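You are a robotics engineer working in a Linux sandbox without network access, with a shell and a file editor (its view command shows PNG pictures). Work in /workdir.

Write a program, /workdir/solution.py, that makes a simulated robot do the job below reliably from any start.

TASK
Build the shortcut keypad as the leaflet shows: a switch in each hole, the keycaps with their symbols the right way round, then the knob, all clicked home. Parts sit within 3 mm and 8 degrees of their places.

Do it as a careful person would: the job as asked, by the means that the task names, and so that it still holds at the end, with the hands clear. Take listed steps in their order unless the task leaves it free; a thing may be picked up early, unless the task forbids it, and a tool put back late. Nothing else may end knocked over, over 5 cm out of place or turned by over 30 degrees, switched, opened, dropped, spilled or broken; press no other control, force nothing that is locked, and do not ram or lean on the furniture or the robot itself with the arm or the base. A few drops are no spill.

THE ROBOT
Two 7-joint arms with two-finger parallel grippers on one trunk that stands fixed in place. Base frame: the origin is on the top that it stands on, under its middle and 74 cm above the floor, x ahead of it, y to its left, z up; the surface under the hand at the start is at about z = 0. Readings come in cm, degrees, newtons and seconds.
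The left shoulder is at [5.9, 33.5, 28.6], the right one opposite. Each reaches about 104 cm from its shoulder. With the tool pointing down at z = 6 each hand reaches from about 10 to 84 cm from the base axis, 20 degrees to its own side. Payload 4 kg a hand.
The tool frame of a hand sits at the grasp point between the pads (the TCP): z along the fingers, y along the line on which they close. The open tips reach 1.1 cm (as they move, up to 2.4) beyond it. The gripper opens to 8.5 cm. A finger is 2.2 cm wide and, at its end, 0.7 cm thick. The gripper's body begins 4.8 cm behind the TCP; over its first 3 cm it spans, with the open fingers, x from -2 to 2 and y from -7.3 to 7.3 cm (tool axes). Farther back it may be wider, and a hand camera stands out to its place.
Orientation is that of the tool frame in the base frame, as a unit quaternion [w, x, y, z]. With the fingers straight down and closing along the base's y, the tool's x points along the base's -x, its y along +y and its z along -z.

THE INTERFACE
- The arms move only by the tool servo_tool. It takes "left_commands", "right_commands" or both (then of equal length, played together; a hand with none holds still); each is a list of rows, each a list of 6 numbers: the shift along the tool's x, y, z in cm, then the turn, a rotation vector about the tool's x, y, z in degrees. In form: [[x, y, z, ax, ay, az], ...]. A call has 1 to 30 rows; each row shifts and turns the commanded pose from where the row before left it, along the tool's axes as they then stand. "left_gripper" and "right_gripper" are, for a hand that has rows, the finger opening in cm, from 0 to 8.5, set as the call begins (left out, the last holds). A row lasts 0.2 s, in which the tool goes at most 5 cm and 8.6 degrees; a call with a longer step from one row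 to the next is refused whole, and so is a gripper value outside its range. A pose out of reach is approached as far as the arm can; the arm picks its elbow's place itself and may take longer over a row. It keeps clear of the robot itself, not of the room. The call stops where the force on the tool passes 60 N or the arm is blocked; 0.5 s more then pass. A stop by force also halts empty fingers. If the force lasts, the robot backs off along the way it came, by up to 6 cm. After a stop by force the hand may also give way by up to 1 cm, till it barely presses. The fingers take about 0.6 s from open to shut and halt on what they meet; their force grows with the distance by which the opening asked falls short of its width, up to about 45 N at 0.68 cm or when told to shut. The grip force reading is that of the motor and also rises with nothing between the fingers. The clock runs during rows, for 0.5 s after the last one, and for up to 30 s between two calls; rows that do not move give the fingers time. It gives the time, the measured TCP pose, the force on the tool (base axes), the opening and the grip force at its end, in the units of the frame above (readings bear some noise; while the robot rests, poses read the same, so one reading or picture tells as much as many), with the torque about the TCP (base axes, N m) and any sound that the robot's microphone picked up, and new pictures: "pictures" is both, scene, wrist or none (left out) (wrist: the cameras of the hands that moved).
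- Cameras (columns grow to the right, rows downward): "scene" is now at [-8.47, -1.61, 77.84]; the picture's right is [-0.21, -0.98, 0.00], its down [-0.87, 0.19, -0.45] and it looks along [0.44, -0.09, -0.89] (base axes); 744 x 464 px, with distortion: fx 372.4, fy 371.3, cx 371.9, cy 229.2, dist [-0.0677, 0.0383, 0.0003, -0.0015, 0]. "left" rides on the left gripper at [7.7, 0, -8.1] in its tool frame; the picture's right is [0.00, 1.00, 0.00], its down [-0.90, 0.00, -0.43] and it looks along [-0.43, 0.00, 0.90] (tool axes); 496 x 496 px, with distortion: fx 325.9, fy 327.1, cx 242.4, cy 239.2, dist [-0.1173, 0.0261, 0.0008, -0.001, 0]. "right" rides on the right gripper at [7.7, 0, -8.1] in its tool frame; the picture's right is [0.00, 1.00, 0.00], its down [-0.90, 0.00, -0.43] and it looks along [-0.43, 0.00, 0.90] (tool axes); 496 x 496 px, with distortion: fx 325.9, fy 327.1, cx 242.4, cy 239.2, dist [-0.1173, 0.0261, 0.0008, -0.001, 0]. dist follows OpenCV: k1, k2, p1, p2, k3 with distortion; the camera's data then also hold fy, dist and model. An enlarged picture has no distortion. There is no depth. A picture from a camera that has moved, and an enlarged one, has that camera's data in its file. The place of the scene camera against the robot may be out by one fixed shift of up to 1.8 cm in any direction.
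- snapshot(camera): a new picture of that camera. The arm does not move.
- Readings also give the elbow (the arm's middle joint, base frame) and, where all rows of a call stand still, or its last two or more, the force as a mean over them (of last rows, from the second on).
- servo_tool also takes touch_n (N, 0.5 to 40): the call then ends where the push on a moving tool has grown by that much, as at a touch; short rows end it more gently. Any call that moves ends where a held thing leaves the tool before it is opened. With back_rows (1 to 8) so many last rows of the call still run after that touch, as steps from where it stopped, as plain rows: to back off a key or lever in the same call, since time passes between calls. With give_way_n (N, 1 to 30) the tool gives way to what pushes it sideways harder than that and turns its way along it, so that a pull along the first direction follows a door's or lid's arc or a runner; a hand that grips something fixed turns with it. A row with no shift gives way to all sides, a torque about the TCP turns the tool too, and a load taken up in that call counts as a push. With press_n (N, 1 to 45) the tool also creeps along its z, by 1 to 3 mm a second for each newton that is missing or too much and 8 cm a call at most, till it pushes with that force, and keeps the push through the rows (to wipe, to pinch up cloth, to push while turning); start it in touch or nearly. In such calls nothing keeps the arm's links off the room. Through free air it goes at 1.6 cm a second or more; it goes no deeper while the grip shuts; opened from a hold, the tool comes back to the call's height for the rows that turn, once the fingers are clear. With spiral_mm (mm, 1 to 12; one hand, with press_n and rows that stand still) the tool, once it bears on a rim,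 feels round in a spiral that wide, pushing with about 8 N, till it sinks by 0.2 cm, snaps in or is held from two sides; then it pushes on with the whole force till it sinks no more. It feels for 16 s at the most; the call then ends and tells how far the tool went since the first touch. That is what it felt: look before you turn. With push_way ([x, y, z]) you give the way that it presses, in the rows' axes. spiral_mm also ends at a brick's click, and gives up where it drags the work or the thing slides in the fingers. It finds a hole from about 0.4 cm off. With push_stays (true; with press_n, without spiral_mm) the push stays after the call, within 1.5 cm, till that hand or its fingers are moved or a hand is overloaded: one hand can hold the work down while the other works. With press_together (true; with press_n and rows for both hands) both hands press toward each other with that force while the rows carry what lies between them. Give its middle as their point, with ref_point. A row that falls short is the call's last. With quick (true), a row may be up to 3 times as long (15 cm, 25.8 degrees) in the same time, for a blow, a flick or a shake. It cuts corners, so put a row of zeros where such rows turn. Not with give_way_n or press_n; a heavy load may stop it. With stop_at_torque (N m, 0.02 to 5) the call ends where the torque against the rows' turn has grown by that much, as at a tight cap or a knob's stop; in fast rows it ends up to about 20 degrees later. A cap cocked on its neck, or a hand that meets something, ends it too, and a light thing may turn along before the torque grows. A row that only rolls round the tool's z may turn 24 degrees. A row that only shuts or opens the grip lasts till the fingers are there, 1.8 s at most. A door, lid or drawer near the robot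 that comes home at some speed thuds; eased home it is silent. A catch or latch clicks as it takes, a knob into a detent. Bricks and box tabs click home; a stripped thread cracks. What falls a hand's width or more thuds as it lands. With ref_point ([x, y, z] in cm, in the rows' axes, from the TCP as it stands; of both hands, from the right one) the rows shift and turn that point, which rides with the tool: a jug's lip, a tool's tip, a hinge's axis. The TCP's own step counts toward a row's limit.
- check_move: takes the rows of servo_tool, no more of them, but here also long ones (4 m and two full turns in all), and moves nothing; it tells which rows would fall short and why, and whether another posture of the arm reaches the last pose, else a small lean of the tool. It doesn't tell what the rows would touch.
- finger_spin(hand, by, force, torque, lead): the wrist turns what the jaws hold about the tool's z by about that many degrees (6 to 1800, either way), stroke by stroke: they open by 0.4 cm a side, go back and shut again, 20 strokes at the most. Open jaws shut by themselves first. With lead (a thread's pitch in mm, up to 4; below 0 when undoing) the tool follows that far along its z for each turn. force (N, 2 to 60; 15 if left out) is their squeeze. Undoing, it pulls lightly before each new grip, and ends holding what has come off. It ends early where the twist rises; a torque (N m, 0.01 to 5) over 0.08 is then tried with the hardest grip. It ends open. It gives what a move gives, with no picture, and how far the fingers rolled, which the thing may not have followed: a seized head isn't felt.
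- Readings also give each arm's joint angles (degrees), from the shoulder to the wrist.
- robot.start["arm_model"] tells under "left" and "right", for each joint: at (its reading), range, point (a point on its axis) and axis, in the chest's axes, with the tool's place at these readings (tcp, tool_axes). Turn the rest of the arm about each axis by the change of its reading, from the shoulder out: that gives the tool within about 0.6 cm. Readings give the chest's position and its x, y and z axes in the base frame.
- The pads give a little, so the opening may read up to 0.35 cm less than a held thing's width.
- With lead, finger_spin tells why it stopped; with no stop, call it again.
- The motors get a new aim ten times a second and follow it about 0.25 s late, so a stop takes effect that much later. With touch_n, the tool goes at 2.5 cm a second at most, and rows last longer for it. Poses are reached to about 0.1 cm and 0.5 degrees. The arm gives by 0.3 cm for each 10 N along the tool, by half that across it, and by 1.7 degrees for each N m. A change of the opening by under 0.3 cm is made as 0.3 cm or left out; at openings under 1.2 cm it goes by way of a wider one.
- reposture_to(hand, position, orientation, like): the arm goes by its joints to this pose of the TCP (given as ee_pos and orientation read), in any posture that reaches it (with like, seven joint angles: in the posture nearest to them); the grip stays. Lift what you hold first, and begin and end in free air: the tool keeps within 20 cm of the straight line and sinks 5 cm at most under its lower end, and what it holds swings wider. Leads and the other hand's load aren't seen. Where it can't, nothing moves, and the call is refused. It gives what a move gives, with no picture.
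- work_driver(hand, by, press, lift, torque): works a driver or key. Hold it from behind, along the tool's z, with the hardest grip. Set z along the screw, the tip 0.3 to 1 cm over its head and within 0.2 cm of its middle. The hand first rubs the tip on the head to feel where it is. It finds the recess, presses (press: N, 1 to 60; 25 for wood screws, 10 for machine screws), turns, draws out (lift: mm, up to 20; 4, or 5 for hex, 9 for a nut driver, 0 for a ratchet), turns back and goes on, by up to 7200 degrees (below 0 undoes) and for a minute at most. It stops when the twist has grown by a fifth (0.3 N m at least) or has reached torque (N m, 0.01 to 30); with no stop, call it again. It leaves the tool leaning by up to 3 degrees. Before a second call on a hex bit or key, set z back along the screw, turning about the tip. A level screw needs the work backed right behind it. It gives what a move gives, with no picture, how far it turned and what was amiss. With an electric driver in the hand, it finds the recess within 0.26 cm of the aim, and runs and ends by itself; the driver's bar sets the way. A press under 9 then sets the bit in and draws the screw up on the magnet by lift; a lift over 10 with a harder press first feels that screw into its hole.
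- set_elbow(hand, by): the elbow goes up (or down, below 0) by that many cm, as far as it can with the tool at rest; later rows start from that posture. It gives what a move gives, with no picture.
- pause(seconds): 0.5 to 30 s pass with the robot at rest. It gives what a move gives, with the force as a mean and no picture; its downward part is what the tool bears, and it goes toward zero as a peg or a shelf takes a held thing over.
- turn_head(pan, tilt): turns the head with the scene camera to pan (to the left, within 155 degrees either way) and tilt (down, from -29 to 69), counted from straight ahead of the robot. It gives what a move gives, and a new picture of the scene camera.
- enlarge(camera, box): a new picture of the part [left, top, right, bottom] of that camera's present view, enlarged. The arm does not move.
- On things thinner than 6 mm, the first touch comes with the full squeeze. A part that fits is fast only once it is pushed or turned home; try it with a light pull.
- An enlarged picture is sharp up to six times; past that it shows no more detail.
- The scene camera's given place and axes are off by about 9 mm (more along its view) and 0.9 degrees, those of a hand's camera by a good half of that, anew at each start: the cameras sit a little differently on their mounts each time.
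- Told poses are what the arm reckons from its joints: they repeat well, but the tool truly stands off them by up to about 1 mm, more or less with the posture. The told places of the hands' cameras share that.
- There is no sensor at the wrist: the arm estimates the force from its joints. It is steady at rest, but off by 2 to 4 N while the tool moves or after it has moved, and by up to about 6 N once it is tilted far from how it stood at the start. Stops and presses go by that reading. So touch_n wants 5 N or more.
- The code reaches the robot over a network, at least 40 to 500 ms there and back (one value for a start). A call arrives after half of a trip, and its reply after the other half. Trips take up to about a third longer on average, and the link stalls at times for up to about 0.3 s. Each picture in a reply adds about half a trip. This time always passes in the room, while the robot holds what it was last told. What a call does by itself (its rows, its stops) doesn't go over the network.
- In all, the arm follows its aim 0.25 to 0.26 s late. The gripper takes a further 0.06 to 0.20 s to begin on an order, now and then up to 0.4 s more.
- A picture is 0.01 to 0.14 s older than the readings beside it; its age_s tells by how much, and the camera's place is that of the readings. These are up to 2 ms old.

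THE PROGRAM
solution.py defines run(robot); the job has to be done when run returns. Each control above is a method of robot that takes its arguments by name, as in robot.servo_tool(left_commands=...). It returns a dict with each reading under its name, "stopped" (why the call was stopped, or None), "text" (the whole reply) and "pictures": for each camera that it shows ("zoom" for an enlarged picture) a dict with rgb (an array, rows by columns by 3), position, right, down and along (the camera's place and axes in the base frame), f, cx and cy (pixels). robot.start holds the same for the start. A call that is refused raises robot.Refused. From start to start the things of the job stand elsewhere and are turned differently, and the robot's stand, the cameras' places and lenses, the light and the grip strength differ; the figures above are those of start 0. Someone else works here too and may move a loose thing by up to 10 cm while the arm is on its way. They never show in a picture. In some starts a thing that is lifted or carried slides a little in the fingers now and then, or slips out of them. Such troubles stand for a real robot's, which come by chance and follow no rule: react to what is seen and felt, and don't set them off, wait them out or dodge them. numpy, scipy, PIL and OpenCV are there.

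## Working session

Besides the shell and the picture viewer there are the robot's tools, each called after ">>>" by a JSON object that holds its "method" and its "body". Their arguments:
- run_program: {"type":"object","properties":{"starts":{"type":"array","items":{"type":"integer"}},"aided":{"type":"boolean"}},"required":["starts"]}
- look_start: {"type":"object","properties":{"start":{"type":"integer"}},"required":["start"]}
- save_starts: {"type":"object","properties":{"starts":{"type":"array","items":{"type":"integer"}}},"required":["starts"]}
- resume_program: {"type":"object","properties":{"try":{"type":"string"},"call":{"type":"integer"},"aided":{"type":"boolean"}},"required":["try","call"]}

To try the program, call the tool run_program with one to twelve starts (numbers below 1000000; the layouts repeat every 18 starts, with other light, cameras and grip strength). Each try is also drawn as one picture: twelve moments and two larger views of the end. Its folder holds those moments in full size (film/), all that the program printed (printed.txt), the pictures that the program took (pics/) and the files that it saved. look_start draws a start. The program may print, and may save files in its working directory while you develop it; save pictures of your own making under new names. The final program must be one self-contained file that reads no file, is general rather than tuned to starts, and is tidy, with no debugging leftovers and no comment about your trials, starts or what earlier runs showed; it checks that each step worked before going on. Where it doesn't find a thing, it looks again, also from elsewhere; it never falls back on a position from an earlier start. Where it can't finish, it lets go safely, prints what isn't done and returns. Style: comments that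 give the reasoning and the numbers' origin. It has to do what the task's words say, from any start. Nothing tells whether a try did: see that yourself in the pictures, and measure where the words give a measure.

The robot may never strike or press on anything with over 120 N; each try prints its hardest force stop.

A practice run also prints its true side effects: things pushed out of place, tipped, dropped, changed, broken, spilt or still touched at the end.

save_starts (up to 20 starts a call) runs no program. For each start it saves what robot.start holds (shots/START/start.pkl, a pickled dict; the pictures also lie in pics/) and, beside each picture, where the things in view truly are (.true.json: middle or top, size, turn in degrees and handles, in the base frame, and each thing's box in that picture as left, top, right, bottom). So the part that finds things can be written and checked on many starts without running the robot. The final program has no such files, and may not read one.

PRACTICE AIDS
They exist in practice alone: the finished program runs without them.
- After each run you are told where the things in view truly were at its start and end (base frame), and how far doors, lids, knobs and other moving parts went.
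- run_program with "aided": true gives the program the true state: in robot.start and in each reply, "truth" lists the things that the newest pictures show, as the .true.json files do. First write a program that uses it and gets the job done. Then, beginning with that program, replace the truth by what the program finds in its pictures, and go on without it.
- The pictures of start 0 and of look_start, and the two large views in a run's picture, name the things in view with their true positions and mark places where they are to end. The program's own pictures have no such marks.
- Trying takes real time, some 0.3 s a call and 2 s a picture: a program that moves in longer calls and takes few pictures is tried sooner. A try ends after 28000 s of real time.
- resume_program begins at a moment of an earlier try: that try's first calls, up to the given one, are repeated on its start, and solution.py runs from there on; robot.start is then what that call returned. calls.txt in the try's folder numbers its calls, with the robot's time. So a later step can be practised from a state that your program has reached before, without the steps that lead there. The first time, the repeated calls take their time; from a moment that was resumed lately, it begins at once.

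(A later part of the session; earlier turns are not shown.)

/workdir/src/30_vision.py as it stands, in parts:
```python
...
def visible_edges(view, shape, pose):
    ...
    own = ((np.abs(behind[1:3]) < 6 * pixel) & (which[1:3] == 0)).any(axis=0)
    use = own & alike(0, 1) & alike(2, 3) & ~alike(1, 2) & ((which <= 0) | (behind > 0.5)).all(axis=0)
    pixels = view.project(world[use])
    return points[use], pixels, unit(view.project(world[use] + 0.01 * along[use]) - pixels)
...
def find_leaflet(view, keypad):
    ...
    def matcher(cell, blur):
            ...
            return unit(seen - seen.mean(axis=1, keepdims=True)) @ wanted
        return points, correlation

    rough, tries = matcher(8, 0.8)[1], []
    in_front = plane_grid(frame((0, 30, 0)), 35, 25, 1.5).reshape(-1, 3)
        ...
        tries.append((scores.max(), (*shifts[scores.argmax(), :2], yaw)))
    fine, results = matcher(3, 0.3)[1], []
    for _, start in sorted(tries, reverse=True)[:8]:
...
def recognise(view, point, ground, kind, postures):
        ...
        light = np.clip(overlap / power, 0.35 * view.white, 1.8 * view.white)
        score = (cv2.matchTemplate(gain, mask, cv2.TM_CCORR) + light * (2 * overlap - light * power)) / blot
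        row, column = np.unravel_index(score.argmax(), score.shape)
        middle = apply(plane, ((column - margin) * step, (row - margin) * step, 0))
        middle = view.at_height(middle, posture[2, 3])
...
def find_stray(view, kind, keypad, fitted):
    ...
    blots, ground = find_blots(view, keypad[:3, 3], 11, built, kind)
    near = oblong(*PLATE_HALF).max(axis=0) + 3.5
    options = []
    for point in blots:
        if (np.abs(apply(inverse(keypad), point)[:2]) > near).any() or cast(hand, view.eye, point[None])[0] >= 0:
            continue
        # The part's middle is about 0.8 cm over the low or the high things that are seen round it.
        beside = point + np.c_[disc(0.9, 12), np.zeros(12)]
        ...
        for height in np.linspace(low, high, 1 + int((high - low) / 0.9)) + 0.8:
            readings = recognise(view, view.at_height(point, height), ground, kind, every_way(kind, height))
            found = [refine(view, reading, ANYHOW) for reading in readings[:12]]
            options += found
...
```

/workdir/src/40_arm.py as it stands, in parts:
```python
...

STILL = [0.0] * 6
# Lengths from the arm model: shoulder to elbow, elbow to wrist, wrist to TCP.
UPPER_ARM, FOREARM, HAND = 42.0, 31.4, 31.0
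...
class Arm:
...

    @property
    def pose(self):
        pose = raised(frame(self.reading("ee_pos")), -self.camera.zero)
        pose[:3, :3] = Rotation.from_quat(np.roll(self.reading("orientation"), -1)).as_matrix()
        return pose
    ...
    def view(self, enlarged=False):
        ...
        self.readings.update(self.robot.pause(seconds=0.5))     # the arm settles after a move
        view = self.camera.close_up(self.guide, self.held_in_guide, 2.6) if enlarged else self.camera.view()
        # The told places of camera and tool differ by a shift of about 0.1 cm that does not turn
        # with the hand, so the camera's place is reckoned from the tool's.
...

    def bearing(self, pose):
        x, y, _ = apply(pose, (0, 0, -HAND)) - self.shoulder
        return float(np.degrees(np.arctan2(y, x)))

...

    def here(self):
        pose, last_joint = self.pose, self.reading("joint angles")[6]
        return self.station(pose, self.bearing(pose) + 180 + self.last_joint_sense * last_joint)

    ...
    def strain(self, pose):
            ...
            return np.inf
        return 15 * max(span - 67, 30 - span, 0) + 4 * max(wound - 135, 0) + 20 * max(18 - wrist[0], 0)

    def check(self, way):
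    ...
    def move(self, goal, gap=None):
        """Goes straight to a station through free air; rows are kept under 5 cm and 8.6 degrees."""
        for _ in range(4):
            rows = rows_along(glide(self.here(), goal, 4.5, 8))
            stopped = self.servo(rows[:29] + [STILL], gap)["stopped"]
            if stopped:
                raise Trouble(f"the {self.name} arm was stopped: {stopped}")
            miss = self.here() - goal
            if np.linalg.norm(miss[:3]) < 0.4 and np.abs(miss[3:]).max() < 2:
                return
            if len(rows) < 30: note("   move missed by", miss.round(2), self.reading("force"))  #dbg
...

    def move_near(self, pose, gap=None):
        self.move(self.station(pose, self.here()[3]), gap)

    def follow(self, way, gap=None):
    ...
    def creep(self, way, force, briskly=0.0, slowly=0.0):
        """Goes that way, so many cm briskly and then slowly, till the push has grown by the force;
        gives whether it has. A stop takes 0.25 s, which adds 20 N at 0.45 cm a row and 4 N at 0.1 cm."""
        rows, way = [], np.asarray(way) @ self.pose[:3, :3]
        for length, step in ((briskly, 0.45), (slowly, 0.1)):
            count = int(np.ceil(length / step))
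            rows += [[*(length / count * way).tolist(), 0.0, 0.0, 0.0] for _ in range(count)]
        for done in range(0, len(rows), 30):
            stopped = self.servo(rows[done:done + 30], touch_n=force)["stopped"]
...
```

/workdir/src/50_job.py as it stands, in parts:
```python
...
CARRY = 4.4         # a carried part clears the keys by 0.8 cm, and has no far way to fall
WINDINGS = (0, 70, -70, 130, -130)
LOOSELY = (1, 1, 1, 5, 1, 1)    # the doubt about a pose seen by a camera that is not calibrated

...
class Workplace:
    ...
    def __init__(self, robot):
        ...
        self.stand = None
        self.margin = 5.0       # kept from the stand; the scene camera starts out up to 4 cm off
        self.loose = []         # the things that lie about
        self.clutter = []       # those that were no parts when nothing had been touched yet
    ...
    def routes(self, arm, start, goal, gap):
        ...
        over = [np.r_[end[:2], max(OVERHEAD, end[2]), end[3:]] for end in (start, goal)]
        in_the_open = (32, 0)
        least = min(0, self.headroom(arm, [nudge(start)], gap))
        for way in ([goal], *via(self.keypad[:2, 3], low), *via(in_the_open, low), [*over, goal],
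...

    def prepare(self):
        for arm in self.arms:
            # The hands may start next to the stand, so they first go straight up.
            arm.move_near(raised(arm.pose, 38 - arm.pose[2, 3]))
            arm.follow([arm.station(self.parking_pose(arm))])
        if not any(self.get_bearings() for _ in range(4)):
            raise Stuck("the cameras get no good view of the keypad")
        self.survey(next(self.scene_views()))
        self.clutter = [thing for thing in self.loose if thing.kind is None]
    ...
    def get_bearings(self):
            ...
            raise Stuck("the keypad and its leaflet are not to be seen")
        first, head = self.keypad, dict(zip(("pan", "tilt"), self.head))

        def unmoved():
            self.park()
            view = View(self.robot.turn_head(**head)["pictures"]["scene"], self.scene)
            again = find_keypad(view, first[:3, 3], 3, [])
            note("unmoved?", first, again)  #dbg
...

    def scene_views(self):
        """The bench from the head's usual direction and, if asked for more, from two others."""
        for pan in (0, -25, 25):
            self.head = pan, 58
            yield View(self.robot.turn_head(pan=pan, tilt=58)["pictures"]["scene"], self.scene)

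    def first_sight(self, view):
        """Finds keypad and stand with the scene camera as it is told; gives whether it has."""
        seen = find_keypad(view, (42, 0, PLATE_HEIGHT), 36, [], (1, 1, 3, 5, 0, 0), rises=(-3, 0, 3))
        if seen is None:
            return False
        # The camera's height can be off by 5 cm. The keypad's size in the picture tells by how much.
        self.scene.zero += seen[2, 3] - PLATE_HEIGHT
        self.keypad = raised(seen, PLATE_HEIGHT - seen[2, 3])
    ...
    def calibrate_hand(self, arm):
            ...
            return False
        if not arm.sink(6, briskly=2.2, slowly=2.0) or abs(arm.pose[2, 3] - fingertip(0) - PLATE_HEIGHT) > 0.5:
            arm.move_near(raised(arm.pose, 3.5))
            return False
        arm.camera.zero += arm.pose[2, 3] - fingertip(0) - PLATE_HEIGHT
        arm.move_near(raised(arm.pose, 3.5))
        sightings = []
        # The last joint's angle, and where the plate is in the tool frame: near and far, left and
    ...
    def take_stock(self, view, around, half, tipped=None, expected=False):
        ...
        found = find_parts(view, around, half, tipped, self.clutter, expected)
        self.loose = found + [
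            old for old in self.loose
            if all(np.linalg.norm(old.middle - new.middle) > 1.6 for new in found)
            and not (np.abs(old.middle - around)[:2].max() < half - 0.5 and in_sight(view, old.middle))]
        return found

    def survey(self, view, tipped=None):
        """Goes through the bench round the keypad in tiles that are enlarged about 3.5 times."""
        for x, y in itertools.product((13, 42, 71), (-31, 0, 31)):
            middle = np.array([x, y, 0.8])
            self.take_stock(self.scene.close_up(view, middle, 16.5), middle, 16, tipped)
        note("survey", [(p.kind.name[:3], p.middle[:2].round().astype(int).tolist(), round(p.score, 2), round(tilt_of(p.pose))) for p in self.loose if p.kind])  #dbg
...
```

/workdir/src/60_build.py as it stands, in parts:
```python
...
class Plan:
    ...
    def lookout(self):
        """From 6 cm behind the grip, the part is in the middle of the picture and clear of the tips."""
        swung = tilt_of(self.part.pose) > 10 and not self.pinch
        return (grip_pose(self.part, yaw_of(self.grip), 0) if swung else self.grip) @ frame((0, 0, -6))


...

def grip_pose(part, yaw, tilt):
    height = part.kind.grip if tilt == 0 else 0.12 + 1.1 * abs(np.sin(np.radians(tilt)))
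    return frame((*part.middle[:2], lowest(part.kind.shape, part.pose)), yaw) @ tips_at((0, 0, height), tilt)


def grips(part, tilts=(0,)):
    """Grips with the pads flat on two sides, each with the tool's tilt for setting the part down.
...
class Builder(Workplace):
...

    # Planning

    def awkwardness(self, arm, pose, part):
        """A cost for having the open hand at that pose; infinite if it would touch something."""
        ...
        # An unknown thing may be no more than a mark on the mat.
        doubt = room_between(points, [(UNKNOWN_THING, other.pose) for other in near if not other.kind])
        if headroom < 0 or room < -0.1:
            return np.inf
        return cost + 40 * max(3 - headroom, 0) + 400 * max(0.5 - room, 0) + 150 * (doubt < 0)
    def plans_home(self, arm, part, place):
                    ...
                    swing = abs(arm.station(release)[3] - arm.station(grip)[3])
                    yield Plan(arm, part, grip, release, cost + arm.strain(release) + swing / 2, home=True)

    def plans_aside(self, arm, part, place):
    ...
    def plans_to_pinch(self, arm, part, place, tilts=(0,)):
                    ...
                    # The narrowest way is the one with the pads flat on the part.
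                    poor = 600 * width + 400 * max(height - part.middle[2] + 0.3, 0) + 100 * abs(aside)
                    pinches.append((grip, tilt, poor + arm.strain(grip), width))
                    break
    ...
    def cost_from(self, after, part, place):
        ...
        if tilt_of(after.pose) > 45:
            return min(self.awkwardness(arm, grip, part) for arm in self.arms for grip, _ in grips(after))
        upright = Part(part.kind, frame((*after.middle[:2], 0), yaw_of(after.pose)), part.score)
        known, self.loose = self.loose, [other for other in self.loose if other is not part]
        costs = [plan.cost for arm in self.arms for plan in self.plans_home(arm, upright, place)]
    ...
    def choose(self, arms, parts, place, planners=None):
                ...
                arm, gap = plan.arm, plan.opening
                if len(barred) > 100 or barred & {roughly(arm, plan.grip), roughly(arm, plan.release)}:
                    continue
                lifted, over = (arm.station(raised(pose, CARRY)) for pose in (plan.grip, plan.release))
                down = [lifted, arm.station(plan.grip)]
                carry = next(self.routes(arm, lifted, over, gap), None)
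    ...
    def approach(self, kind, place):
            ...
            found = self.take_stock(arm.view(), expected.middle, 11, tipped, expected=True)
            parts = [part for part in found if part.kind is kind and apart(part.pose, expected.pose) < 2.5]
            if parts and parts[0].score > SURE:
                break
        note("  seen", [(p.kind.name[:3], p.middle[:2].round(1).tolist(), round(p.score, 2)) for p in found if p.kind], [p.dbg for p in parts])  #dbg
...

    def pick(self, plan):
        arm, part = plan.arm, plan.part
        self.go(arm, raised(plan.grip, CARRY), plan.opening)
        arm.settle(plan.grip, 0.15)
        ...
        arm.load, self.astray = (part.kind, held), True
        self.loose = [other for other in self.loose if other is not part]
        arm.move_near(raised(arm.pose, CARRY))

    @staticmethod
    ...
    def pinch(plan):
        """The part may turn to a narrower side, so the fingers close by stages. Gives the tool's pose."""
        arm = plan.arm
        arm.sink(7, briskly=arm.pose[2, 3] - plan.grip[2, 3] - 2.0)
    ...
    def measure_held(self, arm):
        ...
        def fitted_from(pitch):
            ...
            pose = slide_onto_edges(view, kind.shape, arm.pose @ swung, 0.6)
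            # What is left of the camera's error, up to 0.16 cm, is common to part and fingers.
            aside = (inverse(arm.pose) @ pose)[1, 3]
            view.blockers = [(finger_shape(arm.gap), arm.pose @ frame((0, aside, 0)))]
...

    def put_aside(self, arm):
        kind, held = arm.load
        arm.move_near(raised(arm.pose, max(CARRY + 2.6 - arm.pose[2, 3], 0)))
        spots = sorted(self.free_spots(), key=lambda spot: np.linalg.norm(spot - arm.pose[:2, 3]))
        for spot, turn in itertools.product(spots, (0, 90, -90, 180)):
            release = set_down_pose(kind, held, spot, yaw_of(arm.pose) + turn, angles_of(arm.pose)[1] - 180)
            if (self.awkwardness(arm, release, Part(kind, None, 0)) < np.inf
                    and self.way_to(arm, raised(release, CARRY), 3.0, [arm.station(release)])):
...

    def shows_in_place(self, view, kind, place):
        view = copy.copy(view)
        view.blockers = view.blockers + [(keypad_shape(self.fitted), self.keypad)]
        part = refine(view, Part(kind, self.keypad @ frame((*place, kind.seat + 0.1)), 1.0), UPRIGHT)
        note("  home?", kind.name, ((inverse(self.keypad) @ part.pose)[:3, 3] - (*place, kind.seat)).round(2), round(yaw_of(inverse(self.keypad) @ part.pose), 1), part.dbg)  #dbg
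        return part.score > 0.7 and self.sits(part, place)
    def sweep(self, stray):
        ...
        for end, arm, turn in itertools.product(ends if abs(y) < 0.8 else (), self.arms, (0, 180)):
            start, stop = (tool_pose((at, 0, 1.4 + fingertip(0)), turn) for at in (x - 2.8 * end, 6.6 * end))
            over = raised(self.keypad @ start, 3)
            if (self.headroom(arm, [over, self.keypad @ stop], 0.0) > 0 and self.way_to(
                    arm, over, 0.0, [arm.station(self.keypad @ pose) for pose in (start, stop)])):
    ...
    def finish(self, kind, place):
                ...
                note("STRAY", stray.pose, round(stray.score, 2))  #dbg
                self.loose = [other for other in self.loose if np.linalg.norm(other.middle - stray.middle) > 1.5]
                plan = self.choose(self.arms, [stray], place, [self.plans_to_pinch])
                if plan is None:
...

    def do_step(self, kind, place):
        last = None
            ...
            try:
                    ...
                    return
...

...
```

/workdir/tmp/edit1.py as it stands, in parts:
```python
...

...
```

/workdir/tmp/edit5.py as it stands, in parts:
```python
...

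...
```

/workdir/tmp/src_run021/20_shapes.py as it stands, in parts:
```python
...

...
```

View /workdir/tmp/m.png

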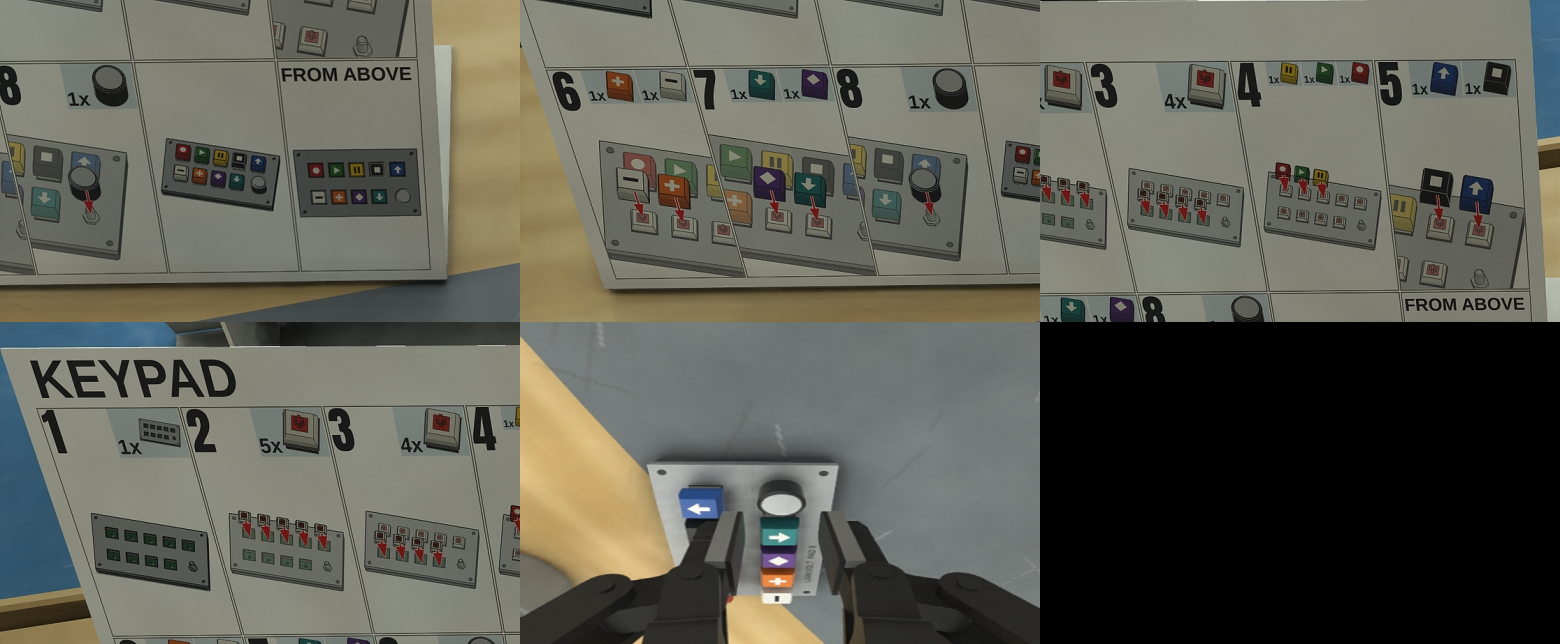

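```bash
cd /workdir && cp -r src tmp/src_run025 && cat > tmp/tidy1.py <<'E'
exec(open('dev/ed.py').read())
V,A,J,B,R='src/30_vision.py','src/40_arm.py','src/50_job.py','src/60_build.py','src/90_run.py'
sub('src/20_shapes.py','''found by touching the bench."""
    return float(np.interp(gap, (0, 2.0, 2.6, 3.5, 6.0, 8.5), (2.34, 2.34, 2.32, 2.24, 1.85, 1.1)))''',
'''measured against the bench."""
    return float(np.interp(gap, (0, 2.0, 2.6, 3.5, 6.0, 8.5), (2.34, 2.34, 2.32, 2.24, 1.85, 1.1)))''')
sub(V,'''        return points, correlation

    rough, tries = matcher(8, 0.8)[1], []''','''        return correlation

    # The print is matched coarsely at every place and turn, then finely from the best of them.
    rough, tries = matcher(8, 0.8), []''')
sub(V,'fine, results = matcher(3, 0.3)[1], []','fine, results = matcher(3, 0.3), []')
sub(V,'''    near = oblong(*PLATE_HALF).max(axis=0) + 3.5
    options = []
    for point in blots:
        if (np.abs(apply(inverse(keypad), point)[:2]) > near).any() or cast(hand, view.eye, point[None])[0] >= 0:
            continue''','''    options = []
    for point in blots:
        off_the_plate = (np.abs(apply(inverse(keypad), point)[:2]) - PLATE_HALF).max()
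        if off_the_plate > 3.5 or cast(hand, view.eye, point[None])[0] >= 0:
            continue''')
sub(V,'''            readings = recognise(view, view.at_height(point, height), ground, kind, every_way(kind, height))
''','''            middle = view.at_height(point, height)
            readings = recognise(view, middle, ground, kind, every_way(kind, height))
''')
sub(V,'''        score = (cv2.matchTemplate(gain, mask, cv2.TM_CCORR) + light * (2 * overlap - light * power)) / blot
''','''        score = (cv2.matchTemplate(gain, mask, cv2.TM_CCORR)
                 + light * (2 * overlap - light * power)) / blot
''')
sub(V,'''    use = own & alike(0, 1) & alike(2, 3) & ~alike(1, 2) & ((which <= 0) | (behind > 0.5)).all(axis=0)
''','''    uncovered = ((which <= 0) | (behind > 0.5)).all(axis=0)
    use = own & uncovered & alike(0, 1) & alike(2, 3) & ~alike(1, 2)
''')
sub(A,'''        view = self.camera.close_up(self.guide, self.held_in_guide, 2.6) if enlarged else self.camera.view()
''','''        view = (self.camera.close_up(self.guide, self.held_in_guide, 2.6) if enlarged
                else self.camera.view())
''')
sub(A,'''        return 15 * max(span - 67, 30 - span, 0) + 4 * max(wound - 135, 0) + 20 * max(18 - wrist[0], 0)
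''','''        return (15 * max(span - 67, 30 - span, 0) + 4 * max(wound - 135, 0)
                + 20 * max(18 - wrist[0], 0))
''')
sub(A,'''        """Goes that way, so many cm briskly and then slowly, till the push has grown by the force;
        gives whether it has. A stop takes 0.25 s, which adds 20 N at 0.45 cm a row and 4 N at 0.1 cm."""
''','''        """Goes that way, so many cm briskly and then slowly, till the push has grown by the force;
        gives whether it has.

        A stop takes 0.25 s and the arm gives by 0.3 cm for each 10 N, so the push goes on to grow
        by 20 N at 0.45 cm a row, and by 4 N at 0.1 cm a row.
        """
''')
sub(A,'''    @property
    def holding(self):
''','''    @property
    def holding(self):
        """Empty fingers reach the opening that they were told; a part keeps them from it."""
''')
sub(A,'''    def bearing(self, pose):
''','''    def bearing(self, pose):
        """The direction from the shoulder to the wrist, as seen from above."""
''')
sub(A,'''    def here(self):
''','''    def here(self):
        """The present station, with the yaw wound as the last joint is."""
''')
sub(A,'''    def move_near(self, pose, gap=None):
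''','''    def move_near(self, pose, gap=None):
        """Goes straight to a pose close by, turning the short way."""
''')
sub(J,'''        self.margin = 5.0       # kept from the stand; the scene camera starts out up to 4 cm off
''','''        self.margin = 5.0       # kept from the stand; it shrinks as the cameras are calibrated
        self.head = {}          # the pan and tilt of the latest scene view
''')
sub(J,'''        first, head = self.keypad, dict(zip(("pan", "tilt"), self.head))
''','''        first = self.keypad
''')
sub(J,'''            view = View(self.robot.turn_head(**head)["pictures"]["scene"], self.scene)
''','''            view = self.scene_view()
''')
sub(J,'''    def scene_views(self):
        """The bench from the head's usual direction and, if asked for more, from two others."""
        for pan in (0, -25, 25):
            self.head = pan, 58
            yield View(self.robot.turn_head(pan=pan, tilt=58)["pictures"]["scene"], self.scene)
''','''    def scene_view(self):
        return View(self.robot.turn_head(**self.head)["pictures"]["scene"], self.scene)

    def scene_views(self):
        """The bench from straight ahead and, if asked for more, with the head to either side."""
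        for pan in (0, -25, 25):
            self.head = {"pan": pan, "tilt": 58}
            yield self.scene_view()
''')
sub(J,'''        seen = find_keypad(view, (42, 0, PLATE_HEIGHT), 36, [], (1, 1, 3, 5, 0, 0), rises=(-3, 0, 3))
''','''        seen = find_keypad(view, (*MID_REACH, PLATE_HEIGHT), 36, [], (1, 1, 3, 5, 0, 0),
                           rises=(-3, 0, 3))
''')
sub(J,'''        # The camera's height can be off by 5 cm. The keypad's size in the picture tells by how much.
''','''        # The camera's errors add up to several cm in height. The keypad's size tells how many.
''')
sub(J,'''WINDINGS = (0, 70, -70, 130, -130)
''','''MID_REACH = (42, 0)             # the hands reach 10 to 84 cm out
WINDINGS = (0, 70, -70, 130, -130)      # angles of the last joint, from the easiest on
''')
sub(J,'''        if not arm.sink(6, briskly=2.2, slowly=2.0) or abs(arm.pose[2, 3] - fingertip(0) - PLATE_HEIGHT) > 0.5:
            arm.move_near(raised(arm.pose, 3.5))
            return False
        arm.camera.zero += arm.pose[2, 3] - fingertip(0) - PLATE_HEIGHT
        arm.move_near(raised(arm.pose, 3.5))
''','''        touched = arm.sink(6, briskly=2.2, slowly=2.0)
        error = arm.pose[2, 3] - fingertip(0) - PLATE_HEIGHT
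        arm.move_near(raised(arm.pose, 3.5))
        if not touched or abs(error) > 0.5:
            return False
        arm.camera.zero += error
''')
sub(J,'''        self.loose = found + [
            old for old in self.loose
            if all(np.linalg.norm(old.middle - new.middle) > 1.6 for new in found)
            and not (np.abs(old.middle - around)[:2].max() < half - 0.5 and in_sight(view, old.middle))]
        return found
''','''
        def outdated(old):
            covered = np.abs(old.middle - around)[:2].max() < half - 0.5
            return (any(np.linalg.norm(old.middle - new.middle) <= 1.6 for new in found)
                    or covered and in_sight(view, old.middle))

        self.loose = found + [old for old in self.loose if not outdated(old)]
        return found
''')
sub(J,'''        """Goes through the bench round the keypad in tiles that are enlarged about 3.5 times."""
        for x, y in itertools.product((13, 42, 71), (-31, 0, 31)):
            middle = np.array([x, y, 0.8])
''','''        """Goes through the bench within reach in nine tiles that are enlarged about 3.5 times."""
        for tile in itertools.product((-29, 0, 29), (-31, 0, 31)):
            middle = np.r_[np.add(MID_REACH, tile), 0.8]
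''')
sub(J,'''    def prepare(self):
''','''    def prepare(self):
        """Clears the view, calibrates the cameras and notes what lies on the bench."""
''')
sub(J,'''        in_the_open = (32, 0)
''','''        in_the_open = (32, 0)       # between the arms, where both can turn the hand all round
''')
sub(B,'''        """From 6 cm behind the grip, the part is in the middle of the picture and clear of the tips."""
        swung = tilt_of(self.part.pose) > 10 and not self.pinch
        return (grip_pose(self.part, yaw_of(self.grip), 0) if swung else self.grip) @ frame((0, 0, -6))
''','''        """From 6 cm behind the grip, the part is mid-picture and clear of the fingertips."""
        swung = tilt_of(self.part.pose) > 10 and not self.pinch
        over = grip_pose(self.part, yaw_of(self.grip), 0) if swung else self.grip
        return over @ frame((0, 0, -6))
''')
sub(B,'''def grip_pose(part, yaw, tilt):
    height = part.kind.grip if tilt == 0 else 0.12 + 1.1 * abs(np.sin(np.radians(tilt)))
    return frame((*part.middle[:2], lowest(part.kind.shape, part.pose)), yaw) @ tips_at((0, 0, height), tilt)
''','''def grip_pose(part, yaw, tilt):
    """Tilted fingers, 2.2 cm wide, keep their low corner 0.12 cm over the bench."""
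    height = part.kind.grip if tilt == 0 else 0.12 + 1.1 * abs(np.sin(np.radians(tilt)))
    foot = frame((*part.middle[:2], lowest(part.kind.shape, part.pose)), yaw)
    return foot @ tips_at((0, 0, height), tilt)
''')
sub(B,'''    # Planning

''','''    # Planning. Costs count like cm of travel: a detour is cheap beside a close shave.

''')
sub(B,'''        doubt = room_between(points, [(UNKNOWN_THING, other.pose) for other in near if not other.kind])
''','''        doubt = room_between(points, [(UNKNOWN_THING, other.pose)
                                      for other in near if not other.kind])
''')
sub(B,'''                    yield Plan(arm, part, grip, release, cost + arm.strain(release) + swing / 2, home=True)
''','''                    total = cost + arm.strain(release) + swing / 2
                    yield Plan(arm, part, grip, release, total, home=True)
''')
sub(B,'''                    poor = 600 * width + 400 * max(height - part.middle[2] + 0.3, 0) + 100 * abs(aside)
''','''                    shallow = max(height - part.middle[2] + 0.3, 0)
                    poor = 600 * width + 400 * shallow + 100 * abs(aside)
''')
sub(B,'''            return min(self.awkwardness(arm, grip, part) for arm in self.arms for grip, _ in grips(after))
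''','''            return min(self.awkwardness(arm, grip, part)
                       for arm in self.arms for grip, _ in grips(after))
''')
sub(B,'''                if len(barred) > 100 or barred & {roughly(arm, plan.grip), roughly(arm, plan.release)}:
                    continue
                lifted, over = (arm.station(raised(pose, CARRY)) for pose in (plan.grip, plan.release))
''','''                ends = plan.grip, plan.release
                if len(barred) > 100 or any(roughly(arm, pose) in barred for pose in ends):
                    continue
                lifted, over = (arm.station(raised(pose, CARRY)) for pose in ends)
''')
sub(B,'''            parts = [part for part in found if part.kind is kind and apart(part.pose, expected.pose) < 2.5]
''','''            parts = [part for part in found
                     if part.kind is kind and apart(part.pose, expected.pose) < 2.5]
''')
sub(B,'''    def pick(self, plan):
''','''    def pick(self, plan):
        """Takes the plan's part and lifts it."""
''')
sub(B,'''        """The part may turn to a narrower side, so the fingers close by stages. Gives the tool's pose."""
''','''        """Closes by stages, as the part may turn to a narrower side. Gives the tool's pose."""
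''')
sub(B,'''            # What is left of the camera's error, up to 0.16 cm, is common to part and fingers.
''','''            # The camera's remaining error shifts part and fingers alike.
''')
sub(B,'''    def put_aside(self, arm):
        kind, held = arm.load
''','''    def put_aside(self, arm):
        """Sets the held part down on the nearest free spot."""
        kind, held = arm.load
''')
sub(B,'''            release = set_down_pose(kind, held, spot, yaw_of(arm.pose) + turn, angles_of(arm.pose)[1] - 180)
''','''            yaw, pitch, _ = angles_of(arm.pose)
            release = set_down_pose(kind, held, spot, yaw + turn, pitch - 180)
''')
sub(B,'''    def shows_in_place(self, view, kind, place):
''','''    def shows_in_place(self, view, kind, place):
        """Whether the view shows such a part sitting at that place."""
''')
sub(B,'''        part = refine(view, Part(kind, self.keypad @ frame((*place, kind.seat + 0.1)), 1.0), UPRIGHT)
''','''        on_its_catch = self.keypad @ frame((*place, kind.seat + 0.1))
        part = refine(view, Part(kind, on_its_catch, 1.0), UPRIGHT)
''')
sub(B,'''            start, stop = (tool_pose((at, 0, 1.4 + fingertip(0)), turn) for at in (x - 2.8 * end, 6.6 * end))
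            over = raised(self.keypad @ start, 3)
''','''            start, stop = (tool_pose((along, 0, 1.4 + fingertip(0)), turn)
                           for along in (x - 2.8 * end, 6.6 * end))
            over = raised(self.keypad @ start, 3)
''')
sub(B,'''                self.loose = [other for other in self.loose if np.linalg.norm(other.middle - stray.middle) > 1.5]
''','''                self.loose = [other for other in self.loose
                              if np.linalg.norm(other.middle - stray.middle) > 1.5]
''')
sub(B,'''    def do_step(self, kind, place):
''','''    def do_step(self, kind, place):
        """Goes at a step, each time from what is seen anew, till it is done."""
''')
s=open(B).read().rstrip('\n')+'\n'; open(B,'w').write(s)
s=open(R).read().lstrip('\n'); open(R,'w').write('\n\n'+s)
E
python tmp/tidy1.py && python dev/build.py final && awk 'length>102{print FILENAME":"FNR": "length": "$0}' solution.py | cut -c1-170; grep -n -E "note\(|dbg" solution.py; wc -l solution.py; grep -n -A4 -B4 "^def run" solution.py; python - <<'E'
import ast,re
s=open('/workdir/solution.py').read(); t=ast.parse(s)
names=[n.name for n in ast.walk(t) if isinstance(n,(ast.FunctionDef,ast.ClassDef))]+[x.id for n in t.body if isinstance(n,ast.Assign) for tg in n.targets for x in ast.walk(tg) if isinstance(x,ast.Name)]+[a.asname or a.name for n in t.body if isinstance(n,(ast.Import,ast.ImportFrom)) for a in n.names]
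print([n for n in set(names) if len(re.findall(r'\b'+n+r'\b',s))<2])
print(re.findall(r'\n{4,}',s))
E
```

```text
solution.py:338: 103:         reply = self.robot.enlarge(camera=self.name, box=[*corner.tolist(), *(corner + size).tolist()])
2015 solution.py
2002-        with contextlib.suppress(Trouble):
2003-            self.park()
2004-
2005-
2006:def run(robot):
2007-    builder = Builder(robot)
2008-    try:
2009-        builder.build()
2010-    except (Trouble, Stuck, robot.Refused) as trouble:
['linear_sum_assignment']
[]
```

```bash
cd /workdir && cat > tmp/tidy2.py <<'E'
exec(open('dev/ed.py').read())
V,A,J,B,R='src/30_vision.py','src/40_arm.py','src/50_job.py','src/60_build.py','src/90_run.py'
sub('src/10_head.py','least_squares, linear_sum_assignment, minimize','least_squares, minimize')
sub(V,'''        reply = self.robot.enlarge(camera=self.name, box=[*corner.tolist(), *(corner + size).tolist()])
''','''        reply = self.robot.enlarge(camera=self.name, box=np.r_[corner, corner + size].tolist())
''')
sub(A,'''STILL = [0.0] * 6
''','''# What is worth another go. The numerical errors are those of a fit to a useless picture.
MISHAPS = (Trouble, ValueError, np.linalg.LinAlgError, cv2.error)
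STILL = [0.0] * 6
''')
sub(J,'''        if not any(self.get_bearings() for _ in range(4)):
            raise Stuck("the cameras get no good view of the keypad")
''','''        for _ in range(4):
            with contextlib.suppress(*MISHAPS):
                if self.get_bearings():
                    break
            note("TROUBLE bearings again")  #dbg
        else:
            raise Stuck("the cameras get no good view of the keypad")
''')
sub(B,'''            except Trouble as trouble:
                note("TROUBLE", repr(trouble))  #dbg
                last = trouble
        raise Stuck(f"the {kind.name} could not be fitted")
''','''            except MISHAPS as mishap:
                note("TROUBLE", repr(mishap))  #dbg
                upset = True
        raise Stuck(f"the {kind.name} could not be fitted")
''')
sub(B,'''        last = None
        for _ in range(20):''','''        upset = False
        for _ in range(20):''')
sub(B,'''                if last is not None:
                    self.recover(kind)
                    last = None
''','''                if upset:
                    self.recover(kind)
                    upset = False
''')
sub(B,'''            except MISHAPS as mishap:
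                note("TROUBLE", repr(mishap))  #dbg
''','''            except MISHAPS:
                note("TROUBLE", _tb.format_exc().strip().splitlines()[-1])  #dbg
''')
sub(B,'with contextlib.suppress(Trouble, Stuck):','with contextlib.suppress(Stuck, *MISHAPS):')
sub(R,'except (Trouble, Stuck, robot.Refused) as trouble:','except (Stuck, robot.Refused, *MISHAPS) as trouble:')
E
python tmp/tidy2.py && python dev/build.py && python - <<'E'
import symtable,builtins
s=open('/workdir/solution.py').read()
top=symtable.symtable(s,'s','exec'); defined={x.get_name() for x in top.get_symbols() if x.is_assigned() or x.is_imported() or x.is_namespace()}
def walk(t):
    for x in t.get_symbols():
        if x.is_global() and x.is_referenced() and x.get_name() not in defined and not hasattr(builtins,x.get_name()): print('undefined',x.get_name(),t.get_name())
        if t.get_type()=='function' and x.is_local() and x.is_assigned() and not x.is_referenced() and x.get_name()!='_' and not any(x.get_name() in c.get_frees() for c in t.get_children() if c.get_type()=='function'): print('unused',x.get_name(),t.get_name())
    for c in t.get_children(): walk(c)
walk(top)
E
rm -rf runs/01[0-9]_*/pics
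```

```text
unused sideways visible_edges
unused soft slide_onto_edges
unused place keypad_shape
unused reach calibrate
unused pose refine
unused padded bare_ground
unused hull prepare
unused outdated take_stock
unused other grips
unused upright cost_from
```

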